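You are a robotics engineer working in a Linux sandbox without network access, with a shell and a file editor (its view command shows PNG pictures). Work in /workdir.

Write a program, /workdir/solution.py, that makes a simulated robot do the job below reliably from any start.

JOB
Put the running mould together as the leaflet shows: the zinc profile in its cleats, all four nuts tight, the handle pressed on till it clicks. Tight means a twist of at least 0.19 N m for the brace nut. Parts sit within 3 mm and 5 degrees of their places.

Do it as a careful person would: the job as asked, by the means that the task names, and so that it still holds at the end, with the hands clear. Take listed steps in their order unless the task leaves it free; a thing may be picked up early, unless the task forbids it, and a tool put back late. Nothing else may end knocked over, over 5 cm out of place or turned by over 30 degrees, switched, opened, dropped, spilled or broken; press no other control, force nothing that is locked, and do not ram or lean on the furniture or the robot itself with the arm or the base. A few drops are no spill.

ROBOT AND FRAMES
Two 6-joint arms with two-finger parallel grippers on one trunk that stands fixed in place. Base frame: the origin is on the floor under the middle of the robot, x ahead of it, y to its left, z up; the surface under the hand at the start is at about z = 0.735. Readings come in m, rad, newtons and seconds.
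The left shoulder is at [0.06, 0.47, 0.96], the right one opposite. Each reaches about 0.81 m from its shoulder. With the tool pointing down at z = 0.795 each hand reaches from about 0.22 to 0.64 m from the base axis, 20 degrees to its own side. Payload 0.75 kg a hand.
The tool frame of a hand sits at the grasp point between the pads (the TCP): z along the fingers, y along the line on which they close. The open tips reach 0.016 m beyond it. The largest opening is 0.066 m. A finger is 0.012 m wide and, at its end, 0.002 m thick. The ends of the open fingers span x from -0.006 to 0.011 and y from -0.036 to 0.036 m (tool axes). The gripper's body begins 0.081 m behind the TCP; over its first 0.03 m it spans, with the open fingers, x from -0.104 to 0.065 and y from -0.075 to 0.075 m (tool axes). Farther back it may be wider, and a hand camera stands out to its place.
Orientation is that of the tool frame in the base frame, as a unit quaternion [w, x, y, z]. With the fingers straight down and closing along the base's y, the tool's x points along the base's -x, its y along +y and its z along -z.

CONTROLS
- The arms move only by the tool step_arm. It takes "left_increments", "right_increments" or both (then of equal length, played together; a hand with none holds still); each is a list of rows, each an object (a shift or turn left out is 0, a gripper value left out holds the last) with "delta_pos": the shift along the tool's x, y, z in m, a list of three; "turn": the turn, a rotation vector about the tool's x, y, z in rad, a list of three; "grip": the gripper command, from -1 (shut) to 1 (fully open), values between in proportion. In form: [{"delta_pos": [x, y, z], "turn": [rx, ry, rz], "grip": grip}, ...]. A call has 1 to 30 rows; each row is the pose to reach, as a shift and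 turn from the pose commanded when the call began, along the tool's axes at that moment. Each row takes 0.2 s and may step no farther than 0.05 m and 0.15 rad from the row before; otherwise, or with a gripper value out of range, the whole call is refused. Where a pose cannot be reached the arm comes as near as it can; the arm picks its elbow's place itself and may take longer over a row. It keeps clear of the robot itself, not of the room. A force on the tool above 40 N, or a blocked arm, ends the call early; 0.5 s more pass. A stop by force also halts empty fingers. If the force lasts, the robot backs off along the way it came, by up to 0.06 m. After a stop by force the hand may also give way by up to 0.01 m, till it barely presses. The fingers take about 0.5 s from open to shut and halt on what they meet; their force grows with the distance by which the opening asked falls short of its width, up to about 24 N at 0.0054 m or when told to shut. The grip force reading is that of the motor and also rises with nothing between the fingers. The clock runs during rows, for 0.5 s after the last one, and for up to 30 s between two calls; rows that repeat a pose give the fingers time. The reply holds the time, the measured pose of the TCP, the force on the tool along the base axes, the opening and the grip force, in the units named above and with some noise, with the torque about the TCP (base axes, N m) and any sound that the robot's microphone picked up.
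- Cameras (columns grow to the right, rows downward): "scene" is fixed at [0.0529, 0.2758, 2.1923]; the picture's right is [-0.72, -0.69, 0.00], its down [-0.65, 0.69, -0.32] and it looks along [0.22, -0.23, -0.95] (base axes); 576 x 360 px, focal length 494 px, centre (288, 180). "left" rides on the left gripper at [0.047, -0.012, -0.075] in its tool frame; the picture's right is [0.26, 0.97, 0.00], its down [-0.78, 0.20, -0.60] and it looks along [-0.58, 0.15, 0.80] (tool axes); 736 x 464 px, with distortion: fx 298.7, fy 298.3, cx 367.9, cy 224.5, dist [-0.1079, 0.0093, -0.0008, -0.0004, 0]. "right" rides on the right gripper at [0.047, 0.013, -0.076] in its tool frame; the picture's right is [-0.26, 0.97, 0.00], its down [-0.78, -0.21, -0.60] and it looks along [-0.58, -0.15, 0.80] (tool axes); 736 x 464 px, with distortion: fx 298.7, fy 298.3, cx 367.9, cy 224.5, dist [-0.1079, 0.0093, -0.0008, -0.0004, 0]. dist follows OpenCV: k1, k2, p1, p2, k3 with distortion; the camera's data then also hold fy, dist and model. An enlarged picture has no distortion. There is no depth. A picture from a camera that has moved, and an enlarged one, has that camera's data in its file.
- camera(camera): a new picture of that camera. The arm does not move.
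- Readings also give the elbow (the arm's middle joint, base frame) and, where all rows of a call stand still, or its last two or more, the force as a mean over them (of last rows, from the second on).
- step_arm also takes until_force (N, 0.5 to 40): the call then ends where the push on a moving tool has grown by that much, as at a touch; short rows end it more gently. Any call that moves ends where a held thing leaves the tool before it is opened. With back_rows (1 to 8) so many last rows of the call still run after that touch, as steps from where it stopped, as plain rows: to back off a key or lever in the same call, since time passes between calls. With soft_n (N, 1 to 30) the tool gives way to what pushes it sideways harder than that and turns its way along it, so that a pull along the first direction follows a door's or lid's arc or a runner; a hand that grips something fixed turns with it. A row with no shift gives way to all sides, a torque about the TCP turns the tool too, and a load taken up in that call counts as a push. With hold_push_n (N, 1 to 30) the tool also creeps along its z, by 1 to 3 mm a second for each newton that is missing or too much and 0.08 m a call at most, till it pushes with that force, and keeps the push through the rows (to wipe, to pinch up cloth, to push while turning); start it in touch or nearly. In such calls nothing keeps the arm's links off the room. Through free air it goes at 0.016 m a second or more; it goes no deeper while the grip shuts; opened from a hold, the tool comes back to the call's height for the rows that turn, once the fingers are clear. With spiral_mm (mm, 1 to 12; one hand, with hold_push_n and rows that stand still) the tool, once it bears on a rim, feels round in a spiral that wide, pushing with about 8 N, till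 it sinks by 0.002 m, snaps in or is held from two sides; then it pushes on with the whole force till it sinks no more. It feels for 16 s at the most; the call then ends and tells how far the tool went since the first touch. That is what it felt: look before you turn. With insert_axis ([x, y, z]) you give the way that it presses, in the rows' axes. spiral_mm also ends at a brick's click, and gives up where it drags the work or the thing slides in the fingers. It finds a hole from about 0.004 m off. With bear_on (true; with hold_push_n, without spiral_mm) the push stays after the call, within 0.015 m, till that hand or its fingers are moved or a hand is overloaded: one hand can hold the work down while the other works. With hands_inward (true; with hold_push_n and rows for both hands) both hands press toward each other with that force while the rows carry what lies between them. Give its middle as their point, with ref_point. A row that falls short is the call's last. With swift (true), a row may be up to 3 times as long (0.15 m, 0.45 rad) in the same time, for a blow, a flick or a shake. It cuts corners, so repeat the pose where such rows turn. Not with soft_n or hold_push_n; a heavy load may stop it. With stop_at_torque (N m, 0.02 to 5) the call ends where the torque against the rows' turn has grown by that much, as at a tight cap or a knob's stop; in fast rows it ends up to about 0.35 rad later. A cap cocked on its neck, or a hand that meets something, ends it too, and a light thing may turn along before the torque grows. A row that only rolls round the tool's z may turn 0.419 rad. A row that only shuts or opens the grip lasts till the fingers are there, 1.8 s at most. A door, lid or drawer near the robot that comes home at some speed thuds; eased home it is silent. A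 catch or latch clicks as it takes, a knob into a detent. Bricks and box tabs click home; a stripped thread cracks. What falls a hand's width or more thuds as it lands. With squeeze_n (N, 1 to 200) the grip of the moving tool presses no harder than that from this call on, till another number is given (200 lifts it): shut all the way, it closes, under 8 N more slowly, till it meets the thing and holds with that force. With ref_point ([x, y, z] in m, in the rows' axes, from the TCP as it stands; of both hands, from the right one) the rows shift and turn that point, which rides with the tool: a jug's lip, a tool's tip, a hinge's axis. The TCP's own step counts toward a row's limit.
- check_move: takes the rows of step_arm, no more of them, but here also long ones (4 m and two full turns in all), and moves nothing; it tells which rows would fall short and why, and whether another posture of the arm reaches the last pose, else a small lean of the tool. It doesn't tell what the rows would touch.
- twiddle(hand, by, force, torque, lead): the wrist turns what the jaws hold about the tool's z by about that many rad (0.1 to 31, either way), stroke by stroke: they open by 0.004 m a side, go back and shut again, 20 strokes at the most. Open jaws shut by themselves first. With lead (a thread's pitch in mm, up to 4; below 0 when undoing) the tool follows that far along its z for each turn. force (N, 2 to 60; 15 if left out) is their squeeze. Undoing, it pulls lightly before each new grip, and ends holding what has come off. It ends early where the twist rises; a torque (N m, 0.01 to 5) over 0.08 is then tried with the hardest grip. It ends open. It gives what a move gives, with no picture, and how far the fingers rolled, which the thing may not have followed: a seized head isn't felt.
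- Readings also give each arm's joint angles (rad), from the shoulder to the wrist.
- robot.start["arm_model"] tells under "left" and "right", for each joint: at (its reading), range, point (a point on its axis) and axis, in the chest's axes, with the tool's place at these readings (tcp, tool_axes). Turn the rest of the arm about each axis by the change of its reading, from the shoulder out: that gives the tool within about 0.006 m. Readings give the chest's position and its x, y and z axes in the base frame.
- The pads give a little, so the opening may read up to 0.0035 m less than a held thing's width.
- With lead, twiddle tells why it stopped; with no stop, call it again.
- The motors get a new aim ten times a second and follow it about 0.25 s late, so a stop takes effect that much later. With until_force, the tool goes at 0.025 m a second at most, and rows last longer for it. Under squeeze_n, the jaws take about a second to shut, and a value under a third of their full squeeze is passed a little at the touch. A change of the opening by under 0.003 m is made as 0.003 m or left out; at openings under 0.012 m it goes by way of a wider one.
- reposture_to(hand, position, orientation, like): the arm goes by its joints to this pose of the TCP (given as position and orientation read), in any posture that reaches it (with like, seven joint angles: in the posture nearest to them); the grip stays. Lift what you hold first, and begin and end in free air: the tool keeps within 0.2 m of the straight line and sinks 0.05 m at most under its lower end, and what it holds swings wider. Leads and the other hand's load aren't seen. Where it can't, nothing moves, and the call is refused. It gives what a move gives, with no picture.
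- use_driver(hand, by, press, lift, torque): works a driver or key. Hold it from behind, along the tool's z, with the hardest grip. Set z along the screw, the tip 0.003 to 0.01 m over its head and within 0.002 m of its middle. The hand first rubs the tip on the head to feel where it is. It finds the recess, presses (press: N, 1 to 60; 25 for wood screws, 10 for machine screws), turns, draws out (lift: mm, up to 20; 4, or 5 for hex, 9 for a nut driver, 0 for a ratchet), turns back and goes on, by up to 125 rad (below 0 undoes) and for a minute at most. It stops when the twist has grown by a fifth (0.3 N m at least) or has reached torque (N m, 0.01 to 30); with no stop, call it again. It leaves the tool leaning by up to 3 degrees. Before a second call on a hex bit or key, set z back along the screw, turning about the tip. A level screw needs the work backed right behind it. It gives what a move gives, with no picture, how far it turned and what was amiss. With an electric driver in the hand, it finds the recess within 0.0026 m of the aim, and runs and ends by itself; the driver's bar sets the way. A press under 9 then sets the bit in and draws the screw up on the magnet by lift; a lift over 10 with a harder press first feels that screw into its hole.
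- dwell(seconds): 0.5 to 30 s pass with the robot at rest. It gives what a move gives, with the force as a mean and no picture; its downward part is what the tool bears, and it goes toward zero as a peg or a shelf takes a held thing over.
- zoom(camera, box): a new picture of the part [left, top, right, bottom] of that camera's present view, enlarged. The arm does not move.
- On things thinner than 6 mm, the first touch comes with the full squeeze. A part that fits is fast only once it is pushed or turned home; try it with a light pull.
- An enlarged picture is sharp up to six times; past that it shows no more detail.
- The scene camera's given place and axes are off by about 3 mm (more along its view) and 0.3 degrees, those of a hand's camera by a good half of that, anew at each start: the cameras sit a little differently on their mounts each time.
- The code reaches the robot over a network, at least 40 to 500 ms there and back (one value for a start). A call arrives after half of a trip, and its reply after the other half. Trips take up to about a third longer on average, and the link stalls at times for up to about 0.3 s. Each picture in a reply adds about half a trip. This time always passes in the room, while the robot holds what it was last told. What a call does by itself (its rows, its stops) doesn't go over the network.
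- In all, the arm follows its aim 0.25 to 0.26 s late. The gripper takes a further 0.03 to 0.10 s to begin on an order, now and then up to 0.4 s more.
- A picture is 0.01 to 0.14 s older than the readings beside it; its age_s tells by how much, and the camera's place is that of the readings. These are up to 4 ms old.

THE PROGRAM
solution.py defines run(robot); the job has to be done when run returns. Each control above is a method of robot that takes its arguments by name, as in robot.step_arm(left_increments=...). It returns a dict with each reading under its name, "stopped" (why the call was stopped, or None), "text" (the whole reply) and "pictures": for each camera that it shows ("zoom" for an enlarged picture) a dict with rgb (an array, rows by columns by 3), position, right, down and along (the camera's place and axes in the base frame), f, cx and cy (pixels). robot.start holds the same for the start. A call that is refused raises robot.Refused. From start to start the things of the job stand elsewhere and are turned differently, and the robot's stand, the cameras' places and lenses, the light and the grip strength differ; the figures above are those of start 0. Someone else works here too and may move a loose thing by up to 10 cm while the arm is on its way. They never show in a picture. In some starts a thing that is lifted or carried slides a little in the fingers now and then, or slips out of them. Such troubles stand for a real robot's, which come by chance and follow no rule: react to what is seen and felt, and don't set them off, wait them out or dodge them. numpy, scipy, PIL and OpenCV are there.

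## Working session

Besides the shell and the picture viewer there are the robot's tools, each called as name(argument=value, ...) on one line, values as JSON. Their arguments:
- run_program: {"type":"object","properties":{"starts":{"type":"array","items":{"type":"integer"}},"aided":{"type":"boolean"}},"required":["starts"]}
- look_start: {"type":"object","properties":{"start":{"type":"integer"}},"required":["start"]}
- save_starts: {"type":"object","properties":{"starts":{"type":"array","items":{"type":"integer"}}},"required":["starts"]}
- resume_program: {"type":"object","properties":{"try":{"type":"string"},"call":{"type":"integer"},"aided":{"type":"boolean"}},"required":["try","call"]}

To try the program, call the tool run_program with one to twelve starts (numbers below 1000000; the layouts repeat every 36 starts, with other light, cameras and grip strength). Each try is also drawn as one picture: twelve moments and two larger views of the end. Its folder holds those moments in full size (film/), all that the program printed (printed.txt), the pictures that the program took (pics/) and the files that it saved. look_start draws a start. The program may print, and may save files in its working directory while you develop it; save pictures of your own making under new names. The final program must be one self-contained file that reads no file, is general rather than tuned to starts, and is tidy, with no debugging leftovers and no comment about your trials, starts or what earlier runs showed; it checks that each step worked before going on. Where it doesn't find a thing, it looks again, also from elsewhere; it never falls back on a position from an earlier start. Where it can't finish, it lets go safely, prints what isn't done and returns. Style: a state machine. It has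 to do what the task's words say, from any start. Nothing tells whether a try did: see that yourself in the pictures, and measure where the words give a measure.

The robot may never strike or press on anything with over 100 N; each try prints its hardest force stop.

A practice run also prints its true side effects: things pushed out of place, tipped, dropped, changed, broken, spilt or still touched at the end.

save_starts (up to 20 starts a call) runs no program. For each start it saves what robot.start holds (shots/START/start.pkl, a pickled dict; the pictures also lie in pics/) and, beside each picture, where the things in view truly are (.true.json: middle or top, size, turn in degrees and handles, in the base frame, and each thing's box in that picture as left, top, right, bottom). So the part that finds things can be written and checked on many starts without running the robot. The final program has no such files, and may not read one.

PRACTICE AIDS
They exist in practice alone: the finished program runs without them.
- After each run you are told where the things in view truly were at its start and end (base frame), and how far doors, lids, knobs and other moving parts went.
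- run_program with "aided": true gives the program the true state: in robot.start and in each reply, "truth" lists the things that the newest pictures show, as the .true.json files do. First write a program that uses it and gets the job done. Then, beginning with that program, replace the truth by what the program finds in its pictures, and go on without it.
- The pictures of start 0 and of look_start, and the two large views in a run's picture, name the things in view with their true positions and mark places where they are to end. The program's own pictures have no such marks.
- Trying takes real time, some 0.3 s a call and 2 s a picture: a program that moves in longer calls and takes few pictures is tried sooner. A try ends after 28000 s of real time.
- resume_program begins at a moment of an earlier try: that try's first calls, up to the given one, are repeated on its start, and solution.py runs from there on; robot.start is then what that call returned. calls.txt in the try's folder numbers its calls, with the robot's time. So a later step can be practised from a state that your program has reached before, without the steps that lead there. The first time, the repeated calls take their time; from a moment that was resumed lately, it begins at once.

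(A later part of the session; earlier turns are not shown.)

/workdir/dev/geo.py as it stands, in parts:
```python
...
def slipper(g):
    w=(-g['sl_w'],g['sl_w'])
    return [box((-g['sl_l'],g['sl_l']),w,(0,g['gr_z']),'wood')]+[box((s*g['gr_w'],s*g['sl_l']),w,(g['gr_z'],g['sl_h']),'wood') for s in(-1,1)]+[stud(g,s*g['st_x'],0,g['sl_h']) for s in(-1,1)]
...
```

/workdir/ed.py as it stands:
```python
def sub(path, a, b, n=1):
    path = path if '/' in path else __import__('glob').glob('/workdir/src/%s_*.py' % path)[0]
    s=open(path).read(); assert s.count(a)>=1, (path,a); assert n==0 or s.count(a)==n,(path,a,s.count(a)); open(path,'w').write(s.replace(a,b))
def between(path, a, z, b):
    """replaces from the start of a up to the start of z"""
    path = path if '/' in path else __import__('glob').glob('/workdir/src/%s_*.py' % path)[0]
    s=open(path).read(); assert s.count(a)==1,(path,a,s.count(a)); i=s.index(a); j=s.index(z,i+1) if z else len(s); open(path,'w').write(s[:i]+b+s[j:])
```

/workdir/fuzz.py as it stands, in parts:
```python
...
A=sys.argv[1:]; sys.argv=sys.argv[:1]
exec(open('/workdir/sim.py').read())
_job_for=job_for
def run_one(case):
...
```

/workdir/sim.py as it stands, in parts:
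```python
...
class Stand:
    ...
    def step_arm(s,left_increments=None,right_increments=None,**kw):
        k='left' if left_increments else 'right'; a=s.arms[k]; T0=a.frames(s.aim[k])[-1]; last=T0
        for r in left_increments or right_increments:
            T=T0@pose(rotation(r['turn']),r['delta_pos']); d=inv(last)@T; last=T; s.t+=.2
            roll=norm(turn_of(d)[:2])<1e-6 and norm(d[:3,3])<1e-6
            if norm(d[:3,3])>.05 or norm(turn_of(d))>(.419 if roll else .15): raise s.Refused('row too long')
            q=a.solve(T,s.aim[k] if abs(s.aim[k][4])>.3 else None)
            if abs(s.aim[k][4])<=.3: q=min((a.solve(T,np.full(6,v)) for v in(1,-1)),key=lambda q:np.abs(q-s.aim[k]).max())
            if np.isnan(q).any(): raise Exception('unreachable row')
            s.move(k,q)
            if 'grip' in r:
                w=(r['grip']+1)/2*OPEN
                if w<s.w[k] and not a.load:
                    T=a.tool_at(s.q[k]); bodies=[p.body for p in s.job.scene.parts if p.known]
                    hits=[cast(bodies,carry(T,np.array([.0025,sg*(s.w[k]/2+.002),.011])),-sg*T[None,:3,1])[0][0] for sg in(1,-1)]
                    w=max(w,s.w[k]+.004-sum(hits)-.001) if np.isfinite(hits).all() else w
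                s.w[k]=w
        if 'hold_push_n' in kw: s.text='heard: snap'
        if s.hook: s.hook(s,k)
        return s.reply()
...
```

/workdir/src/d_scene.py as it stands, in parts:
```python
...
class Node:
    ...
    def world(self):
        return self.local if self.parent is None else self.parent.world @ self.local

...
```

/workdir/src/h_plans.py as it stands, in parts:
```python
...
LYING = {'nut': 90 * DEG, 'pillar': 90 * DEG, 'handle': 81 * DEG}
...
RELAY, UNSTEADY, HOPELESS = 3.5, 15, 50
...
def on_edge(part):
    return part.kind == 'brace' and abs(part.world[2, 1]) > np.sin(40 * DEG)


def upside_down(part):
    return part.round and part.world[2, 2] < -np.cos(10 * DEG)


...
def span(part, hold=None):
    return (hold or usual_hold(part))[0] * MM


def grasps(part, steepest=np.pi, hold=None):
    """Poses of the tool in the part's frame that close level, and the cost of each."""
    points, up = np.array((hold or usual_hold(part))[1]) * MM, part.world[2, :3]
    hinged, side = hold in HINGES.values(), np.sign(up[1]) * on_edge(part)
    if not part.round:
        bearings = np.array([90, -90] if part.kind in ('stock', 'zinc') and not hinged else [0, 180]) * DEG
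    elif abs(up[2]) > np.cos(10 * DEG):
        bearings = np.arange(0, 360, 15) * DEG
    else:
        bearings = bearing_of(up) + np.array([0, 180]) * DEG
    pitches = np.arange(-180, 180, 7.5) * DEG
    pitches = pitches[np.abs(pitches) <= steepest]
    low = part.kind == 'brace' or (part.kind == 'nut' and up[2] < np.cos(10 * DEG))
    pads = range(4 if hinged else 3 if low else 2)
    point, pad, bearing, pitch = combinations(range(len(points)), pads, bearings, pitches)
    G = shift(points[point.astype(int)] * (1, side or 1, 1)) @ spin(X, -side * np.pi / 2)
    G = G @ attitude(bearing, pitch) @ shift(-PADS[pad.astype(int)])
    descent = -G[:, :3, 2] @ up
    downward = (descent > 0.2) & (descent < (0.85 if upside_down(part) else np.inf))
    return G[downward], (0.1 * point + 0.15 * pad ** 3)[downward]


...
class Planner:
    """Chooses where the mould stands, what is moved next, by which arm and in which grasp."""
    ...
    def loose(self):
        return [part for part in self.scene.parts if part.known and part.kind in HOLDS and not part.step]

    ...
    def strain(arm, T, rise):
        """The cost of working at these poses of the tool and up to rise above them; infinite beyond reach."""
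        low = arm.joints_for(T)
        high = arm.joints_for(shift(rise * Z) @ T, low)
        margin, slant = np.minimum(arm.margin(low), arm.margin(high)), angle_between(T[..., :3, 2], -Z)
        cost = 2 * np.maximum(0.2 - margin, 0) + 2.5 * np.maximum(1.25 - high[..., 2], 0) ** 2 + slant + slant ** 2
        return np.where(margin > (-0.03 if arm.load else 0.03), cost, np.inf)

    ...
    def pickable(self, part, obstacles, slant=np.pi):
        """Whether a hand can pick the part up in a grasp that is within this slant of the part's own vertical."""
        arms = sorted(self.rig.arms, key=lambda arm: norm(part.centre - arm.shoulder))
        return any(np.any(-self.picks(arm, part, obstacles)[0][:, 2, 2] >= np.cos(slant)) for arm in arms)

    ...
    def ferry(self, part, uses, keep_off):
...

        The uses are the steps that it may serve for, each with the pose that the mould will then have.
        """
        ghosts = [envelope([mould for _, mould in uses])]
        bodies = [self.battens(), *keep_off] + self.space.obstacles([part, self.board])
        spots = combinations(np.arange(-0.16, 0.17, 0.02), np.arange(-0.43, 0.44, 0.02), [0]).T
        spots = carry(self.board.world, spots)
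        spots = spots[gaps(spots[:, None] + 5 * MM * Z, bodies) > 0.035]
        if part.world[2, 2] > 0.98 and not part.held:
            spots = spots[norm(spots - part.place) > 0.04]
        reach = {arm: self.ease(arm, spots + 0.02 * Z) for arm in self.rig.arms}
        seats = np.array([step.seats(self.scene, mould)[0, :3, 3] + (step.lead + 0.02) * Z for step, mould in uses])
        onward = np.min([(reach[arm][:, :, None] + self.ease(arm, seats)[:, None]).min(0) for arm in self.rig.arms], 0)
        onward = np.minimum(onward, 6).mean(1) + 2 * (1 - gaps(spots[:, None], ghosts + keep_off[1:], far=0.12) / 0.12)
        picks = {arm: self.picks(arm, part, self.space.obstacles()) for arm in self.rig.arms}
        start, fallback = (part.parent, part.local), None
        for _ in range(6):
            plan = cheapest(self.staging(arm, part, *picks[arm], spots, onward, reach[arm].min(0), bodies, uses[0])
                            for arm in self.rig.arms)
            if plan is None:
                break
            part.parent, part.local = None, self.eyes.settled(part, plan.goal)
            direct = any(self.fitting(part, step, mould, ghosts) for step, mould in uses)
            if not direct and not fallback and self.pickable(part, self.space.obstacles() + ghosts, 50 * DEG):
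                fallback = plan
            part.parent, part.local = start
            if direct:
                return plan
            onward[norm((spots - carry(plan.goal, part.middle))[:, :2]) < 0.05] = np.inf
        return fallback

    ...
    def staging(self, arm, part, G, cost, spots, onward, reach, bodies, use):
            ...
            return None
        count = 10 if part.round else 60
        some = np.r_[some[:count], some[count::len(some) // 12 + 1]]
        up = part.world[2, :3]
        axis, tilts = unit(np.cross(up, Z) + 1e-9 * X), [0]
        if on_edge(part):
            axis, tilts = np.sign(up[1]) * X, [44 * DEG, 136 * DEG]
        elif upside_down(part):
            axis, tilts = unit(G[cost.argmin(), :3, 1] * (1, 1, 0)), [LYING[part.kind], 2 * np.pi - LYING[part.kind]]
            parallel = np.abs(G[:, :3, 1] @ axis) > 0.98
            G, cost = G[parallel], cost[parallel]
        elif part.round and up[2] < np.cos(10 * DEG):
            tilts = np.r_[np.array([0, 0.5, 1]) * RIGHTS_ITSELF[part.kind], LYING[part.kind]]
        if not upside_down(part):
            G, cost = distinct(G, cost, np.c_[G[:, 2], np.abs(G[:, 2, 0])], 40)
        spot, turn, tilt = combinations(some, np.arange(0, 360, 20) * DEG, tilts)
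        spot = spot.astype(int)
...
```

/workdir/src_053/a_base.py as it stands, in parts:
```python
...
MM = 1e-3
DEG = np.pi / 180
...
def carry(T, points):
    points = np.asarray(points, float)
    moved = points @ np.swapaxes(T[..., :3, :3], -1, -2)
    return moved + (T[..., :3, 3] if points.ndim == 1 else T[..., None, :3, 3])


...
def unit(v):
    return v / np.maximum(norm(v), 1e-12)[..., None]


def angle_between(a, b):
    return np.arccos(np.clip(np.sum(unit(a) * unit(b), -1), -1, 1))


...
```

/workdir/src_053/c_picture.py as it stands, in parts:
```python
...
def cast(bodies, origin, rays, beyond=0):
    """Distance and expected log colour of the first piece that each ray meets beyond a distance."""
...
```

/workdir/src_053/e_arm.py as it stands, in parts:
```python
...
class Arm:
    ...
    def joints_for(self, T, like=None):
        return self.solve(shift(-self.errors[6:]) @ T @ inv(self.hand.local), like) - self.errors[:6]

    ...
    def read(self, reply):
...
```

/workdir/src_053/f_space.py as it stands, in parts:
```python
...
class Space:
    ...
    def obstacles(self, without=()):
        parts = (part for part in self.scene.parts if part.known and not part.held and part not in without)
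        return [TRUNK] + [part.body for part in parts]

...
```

```bash
cd /workdir && cut -c1-220 runs/055_start192/log.txt | head -120; cut -c1-420 fz1.txt
```

```text
RESUME 054_start192/cp1176_choose
== choose call 1176 t 1760 cpu 1
   PLAN ferry nut by left cost 11.7 from [466.7 391.8 760.3] tilt 179 to [387.3 416.3 757.1] slants 44 45 w 30.6
== pick call 1176 t 1760 cpu 5
   [1180] NEWPLACE stock [414. -13. 797.] -92.0 0
   [1180] NEWPLACE zinc profile [406. -42. 800.] -92.0 0
   [1180] NEWPLACE pillar [322.  61. 798.] 51.0 0
   [1180] NEWPLACE long brace [368. -21. 834.] -61.0 0
   [1180] NEWPLACE pillar [522.  52. 799.] 168.0 0
   [1180] NEWPLACE short brace [469.   4. 834.] -138.0 0
   [1180] NEWPLACE brace nut [521.  53. 847.] 101.0 0
   [1180] NEWPLACE brace nut [322.  61. 847.] 159.0 0
   [1180] NEWPLACE brace nut [417. -43. 847.] 178.0 0
   [1180] NEWPLACE red handle [ 660. -373.  764.] 149.0 0
   [1180] NEWPLACE slipper [422.  57. 797.] -92.0 0
   [1180] NEWPLACE running mould work board [500.  60. 749.] -90.0 0
      pic 1180 l f298 boar:0.96 nut:0.82
      pic 1182 l f298 boar:0.99 nut:0.72
   grip 1189 w 25.9 tips [466.9 396.1 752.1] f [-4.5  3.1  2.7]
   closed pick 1189 25.9 37.1
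      pic 1191 l f298 boar:0.96 nut:0.83
   PLAN ferry nut by left cost 1.7 from [466.1 391.2 807.3] tilt 179 to [387.3 416.3 757.1] slants 45 45 w 25.9
== set_down call 1191 t 1787 cpu 7
      pic 1194 l f298 boar:0.94 nut:0.76
      pic 1197 l f298 boar:0.98 nut:0.68
      pic 1201 l f298 boar:0.94 nut:0.75
== choose call 1201 t 1804 cpu 7
   PLAN fit nut by left cost 3.0 from [392.6 416.1 757.2] tilt 90 to [ 416.5 -101.   844. ] slants 38 52 w 38.9
== pick call 1201 t 1804 cpu 8
      pic 1204 l f298 boar:0.99 nut:0.90
      pic 1206 l f298 boar:0.99 nut:0.87
   grip 1210 w 24.1 tips [387.6 408.2 754. ] f [-0.9  1.4  3.9]
   closed pick 1210 24.1 37.1
   [1211] STOPPED step_arm: stopped in row 7 (left hand): the held thing left the tool; the commanded pose is now the measured one
   at 1211 send:787 < send:2959 < follow:826 < glide:835 < rise:840 < pick:2179 < pick:2659
Setback in pick: the nut slipped out of the fingers
== recover call 1211 t 1821 cpu 9
== choose call 1214 t 1826 cpu 9
== search call 1214 t 1826 cpu 9
   [1217] NEWPLACE brace nut [397. 426. 755.] -93.0 43
      pic 1217 l f298 boar:1.00 slip:1.00 pill:1.00 leaf:1.00
      pic 1219 l f298 boar:0.88 slip:0.60 long:0.47 pill:0.96 nut:0.89
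      pic 1221 l f298 boar:0.97 leaf:1.00
      pic 1223 l f298 boar:0.92 leaf:1.00
      pic 1226 l f298 boar:0.94 slip:0.85 stoc:0.82 long:0.95 shor:0.90 zinc:0.84 pill:0.97 nut:0.50
    board [503.   59.4 748.9] tilt 0
    leaflet [843.1 104.3 869.2] tilt 0
    slipper [424.2  57.  797. ] tilt 0
    stock [416.7 -12.8 797.1] tilt 0
    zinc [408.1 -42.2 799.7] tilt 0
    long brace [370.2 -21.  833.5] tilt 1
    short brace [471.6   3.7 832.7] tilt 0
    pillar [525.4  50.9 797.9] tilt 0
    pillar [325.2  61.9 798.6] tilt 0
    nut [524.1  52.9 846.8] tilt 0
    nut [324.1  61.5 846.7] tilt 0
    nut [399.9 425.5 756. ] tilt 44
    nut [419.1 -43.1 846.9] tilt 0
    handle [ 662.2 -373.8  764.7] tilt 1
== choose call 1227 t 1847 cpu 16
   PLAN fit nut by left cost 1.3 from [396.8 420.9 750.3] tilt 44 to [ 416.7 -101.1  844.5] slants 7 38 w 13.0
== pick call 1227 t 1847 cpu 17
      pic 1230 l f298 boar:1.00 nut:0.91
      pic 1232 l f298 boar:1.00 nut:0.90
   grip 1236 w 24.1 tips [400.4 425.2 751.3] f [-2.1  1.3  6.4]
   closed pick 1236 24.1 50.0
      pic 1238 l f298 boar:1.00 nut:1.00
   PLAN fit nut by left cost 1.2 from [397.9 418.9 795. ] tilt 48 to [ 416.7 -101.1  844.5] slants 8 41 w 24.1
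== fit call 1238 t 1869 cpu 18
      pic 1243 r f298 boar:0.89 slip:0.89 stoc:0.78 long:0.98 zinc:0.83 shor:0.73 pill:1.00 nut:0.87 nut:0.97 leaf:0.96 nut:0.91 hand:0.67
      pic 1244 r f1584 slip:0.91 stoc:0.94 long:0.97 zinc:0.91 shor:0.82 nut:0.88 nut:0.89
      pic 1245 l f298 boar:0.89 slip:0.96 long:0.88 stoc:0.90 shor:1.00 nut:0.85 leaf:0.93 nut:0.94 hand:0.84
   approach 1245 [-1.4  0.5 36. ] turn [-2.2 -1.3  0.2] q3 1.13 f [-1.4  1.   1.6]
      pic 1247 r f1586 slip:0.96 stoc:0.95 long:0.97 zinc:0.90 shor:0.77 nut:0.86 nut:0.89
      pic 1248 l f298 boar:0.82 slip:0.94 long:0.84 stoc:0.90 zinc:0.91 shor:0.96 nut:0.84 leaf:0.94 nut:0.98 hand:0.66
   line_up  1248 [-0.7  2.4 14.4] turn [0.7 0.7 0.3] q3 1.09 f [-8.2 12.8 -0.3]
      pic 1251 r f1586 slip:0.96 stoc:0.95 long:0.97 zinc:0.89 shor:0.86 nut:0.85 nut:0.90
      pic 1252 l f298 boar:0.83 slip:0.93 long:0.92 stoc:0.83 shor:0.97 nut:0.83 leaf:0.95 nut:0.97 hand:0.61
   line_up  1252 [-0.6  0.2 14. ] turn [0.4 0.3 0. ] q3 1.08 f [-5.3  8.6  1. ]
      pic 1254 r f1586 slip:0.97 stoc:0.97 long:0.96 zinc:0.89 shor:0.88 nut:0.99 nut:0.89
      pic 1255 l f298 boar:0.81 slip:0.95 long:0.94 stoc:0.85 zinc:0.81 shor:0.96 nut:0.83 leaf:0.94 nut:0.97 hand:0.78
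   enter    1255 [-0.4 -0.3 11.5] turn [0.5 0.4 0. ] q3 1.08 f [-4.1  8.4  1.1]
      pic 1257 r f1608 slip:0.98 stoc:0.98 long:0.96 zinc:0.92 shor:0.85 nut:1.00 nut:0.88
      pic 1258 l f298 boar:0.84 slip:0.92 long:0.90 stoc:0.86 shor:0.98 nut:0.82 leaf:0.97 nut:0.97 hand:0.67
   enter    1258 [ 0.8 -0.6 10.6] turn [ 0.3  0.  -0.4] q3 1.08 f [-3.8  4.2  1.1]
      pic 1260 r f1608 slip:0.97 stoc:0.98 long:0.96 zinc:0.93 shor:0.92 nut:0.96 nut:0.87
      pic 1261 l f298 boar:0.83 slip:0.94 long:0.90 stoc:0.83 shor:0.99 nut:0.82 leaf:0.97 nut:0.97 hand:0.71
   enter    1261 [ 0.7 -1.1 10.7] turn [ 0.1  0.2 -0.2] q3 1.08 f [-3.9  5.8  3.2]
      pic 1263 r f1608 slip:0.95 stoc:0.97 long:0.94 zinc:0.89 shor:0.97 nut:0.88
      pic 1264 l f298 boar:0.83 slip:0.94 long:0.90 stoc:0.84 zinc:0.71 shor:0.98 nut:0.83 leaf:0.98 nut:0.98 hand:0.75
   enter    1264 [0.  0.2 7.1] turn [ 0.8  0.6 -0.1] q3 1.08 f [-5.9  9.9  0. ]
== check call 1266 t 1904 cpu 25
      pic 1267 r f298 boar:0.86 slip:0.89 stoc:0.80 long:0.92 zinc:0.84 shor:0.75 pill:1.00 pill:1.00 nut:0.94 nut:0.91 nut:0.91 leaf:0.95 hand:0.69
      pic 1268 r f298 boar:0.85 slip:0.85 stoc:0.70 long:0.89 zinc:0.86 shor:0.73 pill:1.00 pill:1.00 nut:0.89 nut:0.91 leaf:0.95 hand:0.70
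      pic 1269 r f1579 slip:0.87 stoc:0.88 long:0.93 zinc:0.87 shor:0.81 pill:1.00 nut:0.87
      pic 1270 l f298 boar:0.90 slip:0.64 long:0.63 stoc:0.52 shor:1.00 leaf:0.93 hand:0.72
      pic 1271 l f827 boar:0.23 slip:0.63 long:0.60 stoc:0.62 zinc:0.82
   rest True [-0.  -0.   6.3] turn [ 0.  0. -0.]
== choose call 1271 t 1904 cpu 27
== tighten call 1271 t 1904 cpu 27
   upright right hold w18 slant 15 cost 0.3
   [1277] NEWPLACE leaflet [859.  97. 868.] -106.0 0
      pic 1277 l f298 boar:1.00 slip:0.96 stoc:0.90 long:0.91 shor:0.93 pill:0.95 pill:0.93 nut:0.95 nut:0.95
      pic 1279 l f298 boar:1.00 slip:0.96 stoc:0.85 long:0.95 shor:0.89 pill:0.96 pill:0.97 nut:0.81 nut:0.92
   grip 1282 w 17.6 tips [424.1  83.6 802.5] f [ 1.  -1.6  6.8]
   closed start 1282 17.6 40.3
      pic 1283 l f523 boar:1.00 slip:0.99 stoc:1.00 long:1.00 pill:1.00 nut:0.94
      pic 1284 r f298 boar:0.97 slip:0.94 stoc:0.94 long:0.85 shor:0.93 zinc:0.93 nut:0.78 pill:0.94 nut:0.65
   nut 1284 [-0.1 -0.2  6.4] slipper [423.3  56.4 744.2] -2.2
      pic 1296 l f524 boar:1.00 slip:1.00 stoc:1.00 long:1.00 pill:1.00 nut:0.96
      pic 1297 r f298 boar:1.00 slip:0.94 stoc:0.90 long:0.86 shor:0.88 zinc:0.94 nut:0.81 nut:0.77 pill:1.00
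   nut 1297 [-0.3 -0.2  5.5] slipper [423.3  56.5 744.2] -2.7
      pic 1308 l f524 boar:1.00 slip:0.96 stoc:0.98 long:1.00 pill:1.00 nut:0.92
      pic 1309 r f298 boar:0.97 slip:0.95 stoc:0.90 long:0.90 shor:0.93 zinc:0.99 nut:0.73 nut:0.79 pill:1.00
   nut 1309 [-0.3 -0.2  4.7] slipper [422.6  56.1 744.2] -3.1
      pic 1317 l f524 boar:1.00 slip:0.95 stoc:0.96 long:1.00 pill:1.00 nut:0.96
      pic 1318 r f298 boar:0.97 slip:0.96 stoc:0.94 long:0.83 shor:0.92 zinc:0.93 nut:0.75 nut:0.77 pill:1.00
   nut 1318 [-0.4 -0.2  3.9] slipper [421.7  55.2 744.2] -3.3
      pic 1328 l f525 boar:1.00 slip:0.97 stoc:0.97 long:1.00 pill:0.98 nut:1.00
      pic 1329 r f298 boar:0.94 slip:0.96 stoc:0.91 long:0.86 shor:0.91 zinc:0.96 nut:0.73 nut:0.76 pill:1.00
case 0 0 44s calls 957 [sli:l>337,90] sto:r zin:r pil:l pil:l lon:l sho:l nut:l /lH26 nut:l /lH26 nut:r /rH18 nut:r /rH18 han:r 
   !Setback in fit: DROP handle tilt 81 at 386,-168 gap 40 g
   han:r /l OK
case 1 1 100s calls 1296 [sli:l>337,90] sto:r zin:r pil:l pil:l lon:l sho:l nut:l /lH26 nut:l /lH26 nut:r 
   !Setback in fit: DROP nut tilt 180 at 384,-122 gap 26 g
   nut:r /rH18 [nut:r>562,-418] 
   !Setback in pick: the fingers did not get hold of the nut close_on < pick < pick < g
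   
   !Not found: the nut 
  
case 2 2 76s calls 1040 [nut:l>560,540] [nut:r>240,-120] [nut:l>560,460] [han:l>281,303] 
   !Setback in set_down: DROP handle tilt 81 at 367,-94 gap 7 g
   [han:l>443,242] [sli:l>337,90] sto:r zin:r pil:l pil:l lon:l sho:l nut:l /lH26 nut:l /lH26 nut:r /rH18 nut:l /rH18 han:l /l OK
case 3 3 43s calls 978 [nut:l>530,260] [sli:l>367,90] sto:r zin:r pil:l pil:l lon:l sho:l nut:l /lH26 nut:l /lH26 nut:r /rH18 nut:l /rH18 [han:r>589,-233] 
   !Setback in set_down: DROP handle tilt 0 at 407,-230 gap 23 g
   han:r /l OK
case 4 4 74s calls 969 [sli:l>337,80] sto:r zin:r pil:l pil:l lon:l sho:l nut:l /lH26 nut:l /lH26 nut:r /rH18 nut:r /rH18 han:r 
   !Setback in fit: DROP handle tilt 180 at 407,-123 gap 40 g
   [SLIDE>337,110] [SLIDE>337,50] [SLIDE>337,155] [SLIDE>337,50] [SLIDE>337,200] 
   !There is no way to get on with the handle pressed on its peg 
  
case 5 5 75s calls 1106 [nut:l>389,542] [nut:r>410,-320] [han:r>387,-199] [sli:l>467,45] sto:r zin:r [SLIDE>467,210] pil:l pil:l 
   !Setback in fit: DROP pillar tilt 0 at 549,266 gap 18 g
   pil:l lon:l sho:l nut:l /lH26 nut:l /lH26 [SLIDE>467,0] nut:r /rH18 nut:r /rH18 [SLIDE>467,165] [han:r>390,-40] han:l /l OK
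case 6 6 81s calls 982 [nut:r>310,-400] [sli:l>327,80] sto:r zin:r pil:l pil:l lon:l sho:l nut:l /lH26 nut:l 
   !Setback in fit: DROP nut tilt 180 at 257,295 gap 28 g
   nut:r /lH26 nut:r /rH18 [nut:l>458,441] 
   !Setback in pick: the fingers did not get hold of the nut close_on < pick < pick < g
   [SLIDE>327,50] [SLIDE>327,110] [SLIDE>327,50] [SLIDE>327,35] [SLIDE>327,155] [SLIDE>327,185] [han:r>448,-297] [SLIDE>327,-25] 
   !There is no way to get on with a tight nut on the end stud 
  
case 7 7 57s calls 1022 [pil:l>310,310] [nut:l>510,390] [sli:l>367,90] sto:r zin:r pil:l pil:l lon:l sho:l 
   !Setback in fit: DROP short brace tilt 0 at 439,231 gap 2 g
   sho:l nut:l /lH26 nut:l /lH26 nut:r /rH18 nut:r /rH18 [han:r>309,-473] han:r /l OK
case 8 8 70s calls 932 [sli:l>337,90] sto:r zin:r pil:l pil:l lon:l sho:l nut:l /lH26 nut:r /lH26 nut:r /rH18 nut:l /rH18 han:r 
   !Setback in fit: DROP handle tilt 180 at 452,-56 gap 40 g
   [SLIDE>337,45] [SLIDE>337,120] [SLIDE>337,165] 
   !There is no way to get on with the handle pressed on its peg 
  
case 9 9 48s calls 963 [sli:l>367,75] sto:r zin:r pil:l pil:l lon:l sho:l nut:l /lH26 nut:l /lH26 nut:r /rH18 nut:r 
   !Setback in fit: DROP nut tilt 90 at 238,-104 gap 40 g
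   nut:r /rH18 han:r /l OK
case 10 10 76s calls 977 [pil:l>560,340] [sli:l>337,85] sto:r zin:r pil:l pil:l lon:l sho:l nut:l /lH26 nut:l /lH26 nut:r /rH18 nut:r /rH18 han:r 
   !Setback in fit: DROP handle tilt 180 at 339,-209 gap 40 g
   [SLIDE>337,55] [SLIDE>337,115] [SLIDE>337,55] [SLIDE>337,40] [SLIDE>337,-5] 
   !There is no way to get on with the handle pressed on its peg 
  
case 11 11 93s calls 1070 [pil:l>310,320] [sli:r>367,40] sto:r zin:r [SLIDE>367,100] pil:l pil:l lon:l sho:l nut:l 
   !Setback in fit: DROP nut tilt 180 at 530,236 gap 7 g
   nut:l /lH26 nut:r /lH26 nut:r /rH18 [nut:l>496,346] 
   !Setback in pick: the fingers did not get hold of the nut close_on < pick < pick < g
   [nut:r>332,-528] nut:r /rH18 han:r /l OK
case 12 12 56s calls 1066 [pil:l>340,470] 
   !Setback in set_down: DROP pillar tilt 90 at 373,477 gap 17 g
   [nut:l>500,470] [nut:r>520,-370] [han:r>658,-373] [sli:l>417,25] sto:r zin:r [SLIDE>417,220] pil:l pil:l lon:l sho:l nut:l /lH26 [SLIDE>417,55] nut:l /lH26 nut:r /rH18 nut:r /rH18 han:r /l OK
case 13 13 44s calls 1043 [nut:l>440,470] [han:r>658,-373] [sli:l>417,25] sto:r zin:r [SLIDE>417,220] pil:l pil:l lon:l sho:l 
   !Setback in fit: DROP short brace tilt 0 at 413,289 gap 11 g
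   sho:l nut:l /lH26 [SLIDE>417,55] nut:l /lH26 nut:r /rH18 nut:r /rH18 han:r /l OK
case 14 14 71s calls 1035 [nut:r>420,-350] [nut:l>560,470] [han:r>276,-317] [sli:l>337,85] sto:r zin:r pil:l pil:l lon:l sho:l nut:l /lH26 nut:l 
   !Setback in fit: DROP nut tilt 0 at 356,137 gap 2 g
   nut:l /lH26 nut:r /rH18 nut:l /rH18 [han:r>519,-303] han:r /l OK
case 15 15 43s calls 977 [han:l>289,323] [sli:l>367,90] sto:r zin:r pil:l pil:l lon:l sho:l 
   !Setback in fit: DROP short brace tilt 0 at 435,265 gap 11 g
   sho:l nut:l /lH26 nut:l /lH26 nut:r /rH18 nut:r /rH18 han:l /l OK
case 16 16 57s calls 1119 [nut:l>540,320] [nut:l>560,260] [sli:l>337,85] sto:r zin:r pil:l pil:l lon:l sho:l nut:l 
   !Setback in fit: DROP nut tilt 180 at 552,295 gap 10 g
   nut:l /lH26 nut:r /lH26 nut:r /rH18 [nut:l>507,345] 
   !Setback in pick: the fingers did not get hold of the nut close_on < pick < pick < g
   [nut:r>559,-528] nut:r /rH18 han:r /l OK
case 17 17 58s calls 972 [sli:l>337,80] sto:r zin:r pil:l pil:l lon:l sho:l nut:l /lH26 nut:l /lH26 nut:r /rH18 nut:r /rH18 [han:r>559,-293] 
   !Setback in set_down: DROP handle tilt 180 at 286,-250 gap 40 g
   [SLIDE>337,110] [SLIDE>337,50] [SLIDE>337,155] [SLIDE>337,50] [SLIDE>337,200] 
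   !There is no way to get on with the handle pressed on its peg 
  
case 18 18 72s calls 1031 [pil:l>310,300] [nut:l>510,340] [sli:r>367,40] sto:r zin:r [SLIDE>367,100] pil:l pil:r lon:l 
   !Setback in fit: DROP long brace tilt 90 at 414,-50 gap 21 g
   [lon:r>369,-517] lon:r sho:l nut:l /lH26 nut:r /lH26 nut:l /rH18 nut:r /rH18 han:r /l OK
case 19 19 50s calls 978 [han:r>559,-403] [sli:l>337,80] sto:r zin:r pil:l 
   !Setback in fit: DROP pillar tilt 90 at 291,415 gap 40 g
   pil:l pil:r lon:l sho:l nut:l /lH26 nut:l /lH26 nut:r /rH18 nut:r /rH18 han:r /l OK
case 20 20 48s calls 998 [nut:l>560,480] [han:l>356,247] [sli:l>337,90] sto:r zin:r pil:l pil:l lon:l 
   !Setback in fit: DROP long brace tilt 0 at 485,298 gap 13 g
   lon:l sho:l nut:l /lH26 nut:l /lH26 nut:r /rH18 nut:l /rH18 han:l /l OK
```

```bash
cd /workdir && pkill -f fuzz.py; python - <<'E'
from ed import *
sub('h', "[LYING[part.kind], 2 * np.pi - LYING[part.kind]]", "[90 * DEG, 270 * DEG]")
sub('/workdir/sim.py', """                    hits=[cast(bodies,carry(T,np.array([.0025,sg*(s.w[k]/2+.002),.011])),-sg*T[None,:3,1])[0][0] for sg in(1,-1)]
                    w=max(w,s.w[k]+.004-sum(hits)-.001) if np.isfinite(hits).all() else w
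""", """                    for px,pz in((.0025,.011),(.0065,.015)):
                        hits=[cast(bodies,carry(T,np.array([px,sg*(s.w[k]/2+.002),pz])),-sg*T[None,:3,1])[0][0] for sg in(1,-1)]
                        w=max(w,s.w[k]+.004-sum(hits)-.001) if np.isfinite(hits).all() else w
""")
E
tail -n +66 fz1.txt | cut -c1-300; (OMP_NUM_THREADS=1 nohup python fuzz.py 1 4 6 8 10 11 16 17 $(seq 22 2 80) > fz1.txt 2>&1 &) ; (OMP_NUM_THREADS=1 nohup python fuzz.py $(seq 21 2 95) > fz2.txt 2>&1 &) ; sleep 560; cat fz1.txt fz2.txt | grep -v "^ *$" | cut -c1-300
```

```text
   !Setback in fit: DROP nut tilt 180 at 552,295 gap 10 g
   nut:l /lH26 nut:r /lH26 nut:r /rH18 [nut:l>507,345] 
   !Setback in pick: the fingers did not get hold of the nut close_on < pick < pick < g
   [nut:r>559,-528] nut:r /rH18 han:r /l OK
case 17 17 58s calls 972 [sli:l>337,80] sto:r zin:r pil:l pil:l lon:l sho:l nut:l /lH26 nut:l /lH26 nut:r /rH18 nut:r /rH18 [han:r>559,-293] 
   !Setback in set_down: DROP handle tilt 180 at 286,-250 gap 40 g
   [SLIDE>337,110] [SLIDE>337,50] [SLIDE>337,155] [SLIDE>337,50] [SLIDE>337,200] 
   !There is no way to get on with the handle pressed on its peg 
  
case 18 18 72s calls 1031 [pil:l>310,300] [nut:l>510,340] [sli:r>367,40] sto:r zin:r [SLIDE>367,100] pil:l pil:r lon:l 
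   !Setback in fit: DROP long brace tilt 90 at 414,-50 gap 21 g
   [lon:r>369,-517] lon:r sho:l nut:l /lH26 nut:r /lH26 nut:l /rH18 nut:r /rH18 han:r /l OK
case 19 19 50s calls 978 [han:r>559,-403] [sli:l>337,80] sto:r zin:r pil:l 
   !Setback in fit: DROP pillar tilt 90 at 291,415 gap 40 g
   pil:l pil:r lon:l sho:l nut:l /lH26 nut:l /lH26 nut:r /rH18 nut:r /rH18 han:r /l OK
case 20 20 48s calls 998 [nut:l>560,480] [han:l>356,247] [sli:l>337,90] sto:r zin:r pil:l pil:l lon:l 
   !Setback in fit: DROP long brace tilt 0 at 485,298 gap 13 g
   lon:l sho:l nut:l /lH26 nut:l /lH26 nut:r /rH18 nut:l /rH18 han:l /l OK
case 1 1 44s calls 978 [sli:l>337,90] sto:r zin:r pil:l pil:l lon:l sho:l nut:l /lH26 nut:l /lH26 nut:r 
   !Setback in fit: DROP nut tilt 180 at 384,-122 gap 26 g
   nut:r /rH18 [nut:r>562,-418] nut:r /rH18 han:r /l OK
case 4 4 54s calls 973 [sli:l>337,80] sto:r zin:r pil:l pil:l lon:l sho:l nut:l /lH26 nut:l /lH26 nut:r /rH18 nut:r /rH18 han:r 
   !Setback in fit: DROP handle tilt 180 at 407,-123 gap 40 g
   [han:r>549,-379] han:r /l OK
case 6 6 47s calls 1019 [nut:r>310,-400] [sli:l>327,80] sto:r zin:r pil:l pil:l lon:l sho:l nut:l /lH26 nut:l 
   !Setback in fit: DROP nut tilt 180 at 257,295 gap 28 g
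   nut:r /lH26 nut:r /rH18 [nut:l>458,441] nut:l /rH18 [han:r>509,-293] han:r /l OK
case 8 8 44s calls 974 [sli:l>337,90] sto:r zin:r pil:l pil:l lon:l sho:l nut:l /lH26 nut:r /lH26 nut:r /rH18 nut:l /rH18 han:r 
   !Setback in fit: DROP handle tilt 180 at 452,-56 gap 40 g
   [han:r>480,-310] han:r /l OK
case 10 10 53s calls 997 [pil:l>560,340] [sli:l>337,85] sto:r zin:r pil:l pil:l lon:l sho:l nut:l /lH26 nut:l /lH26 nut:r /rH18 nut:r /rH18 han:r 
   !Setback in fit: DROP handle tilt 180 at 339,-209 gap 40 g
   [han:r>560,-500] han:r /l OK
case 11 11 56s calls 1011 [pil:l>310,320] [sli:r>367,40] sto:r zin:r [SLIDE>367,100] pil:l pil:l lon:l sho:l nut:l 
   !Setback in fit: DROP nut tilt 180 at 530,236 gap 7 g
   nut:l /lH26 nut:r /lH26 nut:r /rH18 [nut:l>496,346] nut:l /rH18 han:r /l OK
case 16 16 54s calls 1019 [nut:l>540,320] [nut:l>560,260] [sli:l>337,85] sto:r zin:r pil:l pil:l lon:l sho:l nut:l 
   !Setback in fit: DROP nut tilt 180 at 552,295 gap 10 g
   nut:l /lH26 nut:r /lH26 nut:r /rH18 [nut:l>507,345] nut:l /rH18 han:r /l OK
case 17 17 47s calls 976 [sli:l>337,80] sto:r zin:r pil:l pil:l lon:l sho:l nut:l /lH26 nut:l /lH26 nut:r /rH18 nut:r /rH18 [han:r>559,-293] 
   !Setback in set_down: DROP handle tilt 180 at 286,-250 gap 40 g
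   [han:r>549,-379] han:r /l OK
case 22 22 52s calls 1076 [pil:l>340,390] [pil:l>340,310] [nut:l>420,350] [nut:l>460,390] [sli:l>417,15] sto:r zin:r [SLIDE>417,150] pil:l pil:l lon:l sho:l nut:l /lH26 nut:l /lH26 [SLIDE>417,45] nut:r /rH18 nut:r /rH18 han:r 
   !Setback in fit: DROP handle tilt 81 at 447,-220 gap 33 g
   han:r /l OK
case 24 24 83s calls 834 [han:l>408,443] [sli:l>327,80] sto:r zin:r pil:l pil:l lon:l sho:l nut:l /lH26 nut:l 
   !Setback in fit: DROP nut tilt 180 at 252,145 gap 27 g
   nut:r /lH26 nut:r /rH18 [SLIDE>327,35] [SLIDE>327,-25] [SLIDE>327,50] [SLIDE>327,65] 
   !There is no way to get on with a tight nut on the end stud 
case 21 21 60s calls 1085 [nut:l>480,440] [nut:r>500,-400] [han:r>658,-423] [sli:l>417,20] sto:r zin:r [SLIDE>417,200] pil:l pil:l lon:l sho:l nut:l /lH26 [SLIDE>417,50] nut:r 
   !Setback in fit: DROP nut tilt 180 at 342,-120 gap 40 g
   nut:r /lH26 nut:l /rH18 [nut:r>386,-425] nut:r /rH18 han:r /l OK
case 23 23 51s calls 998 [nut:r>400,-300] [han:r>559,-267] [sli:l>337,90] sto:r zin:r pil:l pil:l lon:l sho:l nut:l /lH26 nut:l 
   !Setback in fit: DROP nut tilt 90 at 256,294 gap 40 g
   nut:r /lH26 nut:r /rH18 nut:l /rH18 han:r /l OK
case 25 25 53s calls 1040 [pil:l>360,310] [sli:l>417,15] sto:r zin:r [SLIDE>417,150] pil:l pil:l lon:l sho:l nut:l 
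   !Setback in fit: DROP nut tilt 180 at 432,316 gap 4 g
   nut:l /lH26 nut:r /lH26 [SLIDE>417,45] nut:r /rH18 [nut:l>335,-164] nut:r /rH18 han:r /l OK
case 27 27 53s calls 996 [pil:l>260,280] [sli:l>337,70] [nut:r>280,-340] sto:r zin:r pil:l pil:l lon:l sho:l nut:l /lH26 nut:r 
   !Setback in fit: DROP nut tilt 0 at 311,-311 gap 20 g
   nut:r /lH26 nut:r /rH18 nut:r /rH18 han:r /l OK
case 29 29 51s calls 252 [sli:l>417,140] sto:r zin:r pil:l pil:l lon:l 
   !Setback in fit: DROP long brace tilt 90 at 506,214 gap 8 g
   !There is no way to get on with the long brace on its studs 
case 31 31 64s calls 1148 [pil:l>520,440] [nut:l>638,422] [nut:r>340,-80] [han:l>402,403] [pil:l>340,380] [nut:l>440,440] [nut:r>340,-140] 
   !Setback in set_down: DROP nut tilt 180 at 364,-120 gap 40 g
   [nut:l>348,437] [sli:l>417,20] sto:r zin:r [SLIDE>417,200] pil:l pil:l lon:l sho:l nut:l /lH26 [SLIDE>417,50] nut:l /lH26 nut:r /rH18 nut:l /rH18 han:l /l OK
case 33 33 70s calls 1124 [nut:r>360,-520] [han:r>521,-503] [sli:r>463,-200] [sli:r>417,-200] sto:r zin:r pil:r [pil:l>340,40] pil:r lon:l 
   !Setback in fit: DROP long brace tilt 0 at 521,2 gap 25 g
   lon:r [sho:l>340,0] sho:r [SLIDE>417,115] nut:l /lH26 nut:r /lH26 [SLIDE>417,55] nut:r /rH18 [nut:l>364,273] nut:l /rH18 han:r /l OK
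case 35 35 57s calls 1102 [pil:l>340,310] [nut:l>440,390] [nut:r>340,-150] 
   !Setback in set_down: DROP nut tilt 180 at 468,-101 gap 40 g
   [nut:r>484,-477] [sli:l>417,15] sto:r zin:r [SLIDE>417,150] pil:l pil:l lon:l sho:l nut:l /lH26 nut:r /lH26 [SLIDE>417,45] nut:r /rH18 [nut:l>408,347] nut:l /rH18 [han:r>540,-470] han:r /l OK
case 37 1 48s calls 977 [sli:l>337,90] sto:r zin:r pil:l pil:l lon:l sho:l nut:l /lH26 nut:l /lH26 nut:r 
   !Setback in fit: DROP nut tilt 180 at 405,-115 gap 40 g
   nut:r /rH18 [nut:r>562,-418] nut:r /rH18 han:r /l OK
case 39 3 49s calls 997 [nut:l>530,260] [sli:l>367,90] sto:r zin:r pil:l pil:l lon:l sho:l 
   !Setback in fit: DROP short brace tilt 0 at 465,229 gap 11 g
   sho:l nut:l /lH26 nut:l /lH26 nut:r /rH18 nut:l /rH18 [han:r>589,-233] han:r /l OK
```

```bash
cd /workdir; pgrep -af fuzz.py | cut -c1-80; cat fz1.txt fz2.txt | grep -v "^ *$" | awk '/^case/{printf "\n%s %s", $1, $2} /DROP/{printf " |%s", $0} /no way|Not found|CRASH/{printf " ***%s", $0} /OK$/{printf " OK"}' | cut -c1-220
```

```text
case 1 |   !Setback in fit: DROP nut tilt 180 at 384,-122 gap 26 g OK
case 4 |   !Setback in fit: DROP handle tilt 180 at 407,-123 gap 40 g OK
case 6 |   !Setback in fit: DROP nut tilt 180 at 257,295 gap 28 g OK
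case 8 |   !Setback in fit: DROP handle tilt 180 at 452,-56 gap 40 g OK
case 10 |   !Setback in fit: DROP handle tilt 180 at 339,-209 gap 40 g OK
case 11 |   !Setback in fit: DROP nut tilt 180 at 530,236 gap 7 g OK
case 16 |   !Setback in fit: DROP nut tilt 180 at 552,295 gap 10 g OK
case 17 |   !Setback in set_down: DROP handle tilt 180 at 286,-250 gap 40 g OK
case 22 |   !Setback in fit: DROP handle tilt 81 at 447,-220 gap 33 g OK
case 24 |   !Setback in fit: DROP nut tilt 180 at 252,145 gap 27 g ***   !There is no way to get on with a tight nut on the end stud 
case 26 |   !Setback in fit: DROP long brace tilt 0 at 594,194 gap 13 g OK
case 28 |   !Setback in fit: DROP pillar tilt 90 at 293,247 gap 16 g OK
case 30 |   !Setback in fit: DROP nut tilt 0 at 332,279 gap 27 g OK
case 32 |   !Setback in fit: DROP long brace tilt 0 at 446,158 gap 1 g OK
case 34 |   !Setback in fit: DROP nut tilt 180 at 549,143 gap 40 g ***   !There is no way to get on with a tight nut on the end stud 
case 36 |   !Setback in fit: DROP nut tilt 180 at 383,154 gap 24 g OK
case 38 |   !Setback in set_down: DROP nut tilt 0 at 337,-93 gap 40 g OK
case 40 |   !Setback in fit: DROP nut tilt 90 at 358,-150 gap 33 g OK
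case 42 |   !Setback in fit: DROP nut tilt 90 at 321,-169 gap 5 g OK
case 21 |   !Setback in fit: DROP nut tilt 180 at 342,-120 gap 40 g OK
case 23 |   !Setback in fit: DROP nut tilt 90 at 256,294 gap 40 g OK
case 25 |   !Setback in fit: DROP nut tilt 180 at 432,316 gap 4 g OK
case 27 |   !Setback in fit: DROP nut tilt 0 at 311,-311 gap 20 g OK
case 29 |   !Setback in fit: DROP long brace tilt 90 at 506,214 gap 8 g ***   !There is no way to get on with the long brace on its studs 
case 31 |   !Setback in set_down: DROP nut tilt 180 at 364,-120 gap 40 g OK
case 33 |   !Setback in fit: DROP long brace tilt 0 at 521,2 gap 25 g OK
case 35 |   !Setback in set_down: DROP nut tilt 180 at 468,-101 gap 40 g OK
case 37 |   !Setback in fit: DROP nut tilt 180 at 405,-115 gap 40 g OK
case 39 |   !Setback in fit: DROP short brace tilt 0 at 465,229 gap 11 g OK
case 41 |   !Setback in fit: DROP pillar tilt 0 at 421,253 gap 5 g OK
case 43 |   !Setback in fit: DROP nut tilt 90 at 484,351 gap 23 g OK
case 45 |   !Setback in fit: DROP short brace tilt 90 at 410,246 gap 4 g ***   !There is no way to get on with the short brace on its studs 
case 47 |   !Setback in fit: DROP nut tilt 180 at 354,-95 gap 1 g OK
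case 49 |   !Setback in fit: DROP nut tilt 180 at 510,280 gap 12 g OK
case 51 |   !Setback in fit: DROP nut tilt 90 at 314,-162 gap 40 g OK
case 53 |   !Setback in set_down: DROP handle tilt 0 at 490,-291 gap 40 g OK
case 55 |   !Setback in fit: DROP short brace tilt 90 at 417,327 gap 19 g ***   !There is no way to get on with the short brace on its studs 
```

```bash
cd /workdir && pkill -f fuzz.py; python - <<'E'
from ed import *
sub('h', """    downward = (descent > 0.2) & (descent < (0.85 if upside_down(part) else np.inf))
""", """    downward = (descent > 0.2) & ~(upside_down(part) & (descent > 0.85) & (pitch != 0))
""")
sub('h', """    pitches = np.arange(-180, 180, 7.5) * DEG
""", """    pitches = np.arange(-180, 180, 7.5) * DEG
""")
E
grep -n "def attitude" -A6 src/a_base.py; cat >> fuzz.py <<'E'
E
cat > t3.py <<'E'
import sys
C=sys.argv[1]; sys.argv=sys.argv[:1]
exec(open('/workdir/fuzz.py').read())
_st=Planner.staging; _nm=Planner.next_move
def st(self,arm,part,G,cost,*a):
    r=_st(self,arm,part,G,cost,*a)
    if on_edge(part): _p('staging',arm.side,len(G),np.unique((angle_between((part.world@G)[:,:3,2],-Z)/DEG).round()) if len(G) else '', np.unique((part.world@G)[:,2,1].round(2)) if len(G) else '', r and r.goal[:3,3])
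    return r
Planner.staging=st
def nm(self,steps,seated):
    for p in self.loose():
        if on_edge(p):
            job=self.rig.robot.job; r=self.rig.robot; self.rig.robot=None
            _p(p.name,p.world, 'slipper',self.slipper.place)
            for arm in self.rig.arms:
                G,c=grasps(p); T=p.world@G; s=self.strain(arm,T,.035); ok=np.isfinite(s)
                if ok.any():
                    room=self.space.room(arm,arm.joints_for(T[ok]),span(p)+.016,self.space.obstacles(),far=.012)
                    _p(arm.side,len(G),ok.sum(),room.max()/MM,(room>1.2*MM).sum())
            self.rig.robot=r
    return _nm(self,steps,seated)
Planner.next_move=nm
run_one(int(C))
E
(OMP_NUM_THREADS=1 python t3.py 55 > d1.txt 2>&1 &); OMP_NUM_THREADS=1 python t3.py 29 > d2.txt 2>&1; sleep 5; cut -c1-250 d1.txt | head -30; cut -c1-250 d2.txt | head -30
```

```text
case 29 long brace [[-0.8 -0.   0.6  0.5]
 [ 0.6 -0.   0.8  0.2]
 [ 0.   1.   0.   0.8]
 [ 0.   0.   0.   1. ]] slipper [0.4 0.1 0.7]
left 882 231 7.0 92
staging left 92 [ 0.  7.  8. 15. 22. 23. 30. 45. 53.] [0.] None
staging right 0   None
staging left 92 [ 0.  7.  8. 15. 22. 23. 30. 45. 53.] [0.] None
staging right 0   None
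staging left 93 [ 0.  7.  8. 15. 22. 23. 30. 45. 53.] [0.] None
staging right 0   None
staging left 92 [ 0.  7.  8. 15. 22. 23. 30. 45. 53.] [0.] None
staging right 0   None
staging left 92 [ 0.  7.  8. 15. 22. 23. 30. 45. 53.] [0.] None
staging right 0   None
staging left 93 [ 0.  7.  8. 15. 22. 23. 30. 45. 53.] [0.] None
staging right 0   None
staging left 92 [ 0.  7.  8. 15. 22. 23. 30. 45. 53.] [0.] None
staging right 0   None
staging left 92 [ 0.  7.  8. 15. 22. 23. 30. 45. 53.] [0.] None
staging right 0   None
staging left 93 [ 0.  7.  8. 15. 22. 23. 30. 45. 53.] [0.] None
staging right 0   None
staging left 92 [ 0.  7.  8. 15. 22. 23. 30. 45. 53.] [0.] None
staging right 0   None
staging left 92 [ 0.  7.  8. 15. 22. 23. 30. 45. 53.] [0.] None
staging right 0   None
staging left 93 [ 0.  7.  8. 15. 22. 23. 30. 45. 53.] [0.] None
staging right 0   None
staging left 92 [ 0.  7.  8. 15. 22. 23. 30. 45. 53.] [0.] None
```

```bash
cd /workdir && python - <<'E'
from ed import *
sub('h', """    descent = -G[:, :3, 2] @ up
    downward = (descent > 0.2) & ~(upside_down(part) & (descent > 0.85) & (pitch != 0))
    return G[downward], (0.1 * point + 0.15 * pad ** 3)[downward]
""", """    useful = G[:, :3, 2] @ up < -0.2
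    if upside_down(part):
        useful &= (G[:, 2, 2] < 0.85) | (G[:, 2, 2] > 0.999)
    return G[useful], (0.1 * point + 0.15 * pad ** 3)[useful]
""")
sub('h', """            axis, tilts = unit(G[cost.argmin(), :3, 1] * (1, 1, 0)), [90 * DEG, 270 * DEG]
""", """            axis = unit(G[np.argmin(cost + 50 * G[:, 2, 2]), :3, 1] * (1, 1, 0))
            tilts = np.array([90, 180, 270]) * DEG
""")
sub('h', """        if on_edge(part):
            awkward[:] = 0
""", """        awkward += 2 * RELAY * (goals[:, 2, 2] < -0.9)
        if on_edge(part):
            awkward[:] = 0
""")
sub('h', """        if part.world[2, 2] > 0.98 and not part.held:
""", """        if abs(part.world[2, 2]) > 0.98 and not part.held:
""")
sub('h', """            if not direct and not fallback and self.pickable(part, self.space.obstacles() + ghosts, 50 * DEG):
""", """            slant = np.pi if upside_down(part) else 50 * DEG
            if not direct and not fallback and self.pickable(part, self.space.obstacles() + ghosts, slant):
""")
E
cat >> t3.py <<'E'
E
python - <<'E'
s=open('/workdir/t3.py').read()
s=s.replace("run_one(int(C))","""_la=Planner.landing
def la(self,arm,part,G,cost,goals,rise,purpose,obstacles):
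    r=_la(self,arm,part,G,cost,goals,rise,purpose,obstacles)
    if on_edge(part): _p('landing',len(G),len(goals),np.isfinite(self.strain(arm,goals@G[:,None],rise)).sum() if len(goals) else 0, np.unique((carry(goals,part.middle)[:,:2]/MM).round(-1),axis=0).tolist()[:12])
    return r
Planner.landing=la
run_one(int(C))""")
open('/workdir/t3.py','w').write(s)
E
(OMP_NUM_THREADS=1 timeout 100 python -u t3.py 55 > d1.txt 2>&1 &); OMP_NUM_THREADS=1 timeout 100 python -u t3.py 29 > d2.txt 2>&1; sleep 20; cut -c1-250 d1.txt | head -12; cut -c1-250 d2.txt | head -12
```

```text
case 55 short brace [[-1.   0.  -0.1  0.4]
 [-0.1 -0.   1.   0.3]
 [ 0.   1.   0.   0.8]
 [ 0.   0.   0.   1. ]] slipper [0.3 0.1 0.7]
left 882 568 7.0 372
landing 2 882 1612 [[240.0, -180.0], [240.0, 240.0], [240.0, 260.0], [260.0, 220.0], [260.0, 240.0], [260.0, 260.0], [260.0, 280.0], [260.0, 300.0], [260.0, 420.0], [280.0, 180.0], [280.0, 240.0], [280.0, 260.0]]
staging left 339 [ 0.  7.  8. 15. 22. 23. 30. 37. 38. 45.] [0.] None
staging right 0   None
landing 2 861 1488 [[240.0, 220.0], [240.0, 240.0], [240.0, 260.0], [260.0, -100.0], [260.0, 240.0], [260.0, 260.0], [260.0, 280.0], [280.0, 240.0], [280.0, 260.0], [280.0, 280.0], [280.0, 300.0], [280.0, 320.0]]
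staging left 339 [ 0.  7.  8. 15. 22. 23. 30. 37. 38. 45.] [0.] None
staging right 0   None
landing 2 947 1627 [[240.0, 240.0], [240.0, 260.0], [240.0, 320.0], [260.0, 240.0], [260.0, 260.0], [260.0, 280.0], [260.0, 300.0], [260.0, 420.0], [280.0, 240.0], [280.0, 260.0], [280.0, 280.0], [280.0, 300.0]]
case 29 long brace [[-0.8 -0.   0.6  0.5]
 [ 0.6 -0.   0.8  0.2]
 [ 0.   1.   0.   0.8]
 [ 0.   0.   0.   1. ]] slipper [0.4 0.1 0.7]
left 882 231 7.0 92
landing 2 280 444 [[360.0, -80.0], [380.0, 300.0], [380.0, 320.0], [380.0, 380.0], [400.0, -80.0], [400.0, 240.0], [400.0, 300.0], [400.0, 320.0], [400.0, 340.0], [400.0, 360.0], [400.0, 380.0], [400.0, 400.0]]
staging left 92 [ 0.  7.  8. 15. 22. 23. 30. 45. 53.] [0.] None
staging right 0   None
landing 2 390 649 [[340.0, -80.0], [360.0, 320.0], [360.0, 340.0], [360.0, 360.0], [360.0, 380.0], [380.0, 300.0], [380.0, 320.0], [380.0, 340.0], [380.0, 360.0], [380.0, 380.0], [380.0, 400.0], [400.0, 280.0]]
staging left 92 [ 0.  7.  8. 15. 22. 23. 30. 45. 53.] [0.] None
staging right 0   None
landing 2 347 564 [[340.0, -80.0], [360.0, 280.0], [360.0, 300.0], [380.0, 260.0], [380.0, 280.0], [380.0, 300.0], [380.0, 320.0], [380.0, 380.0], [400.0, 260.0], [400.0, 280.0], [400.0, 300.0], [400.0, 320.0]]
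```

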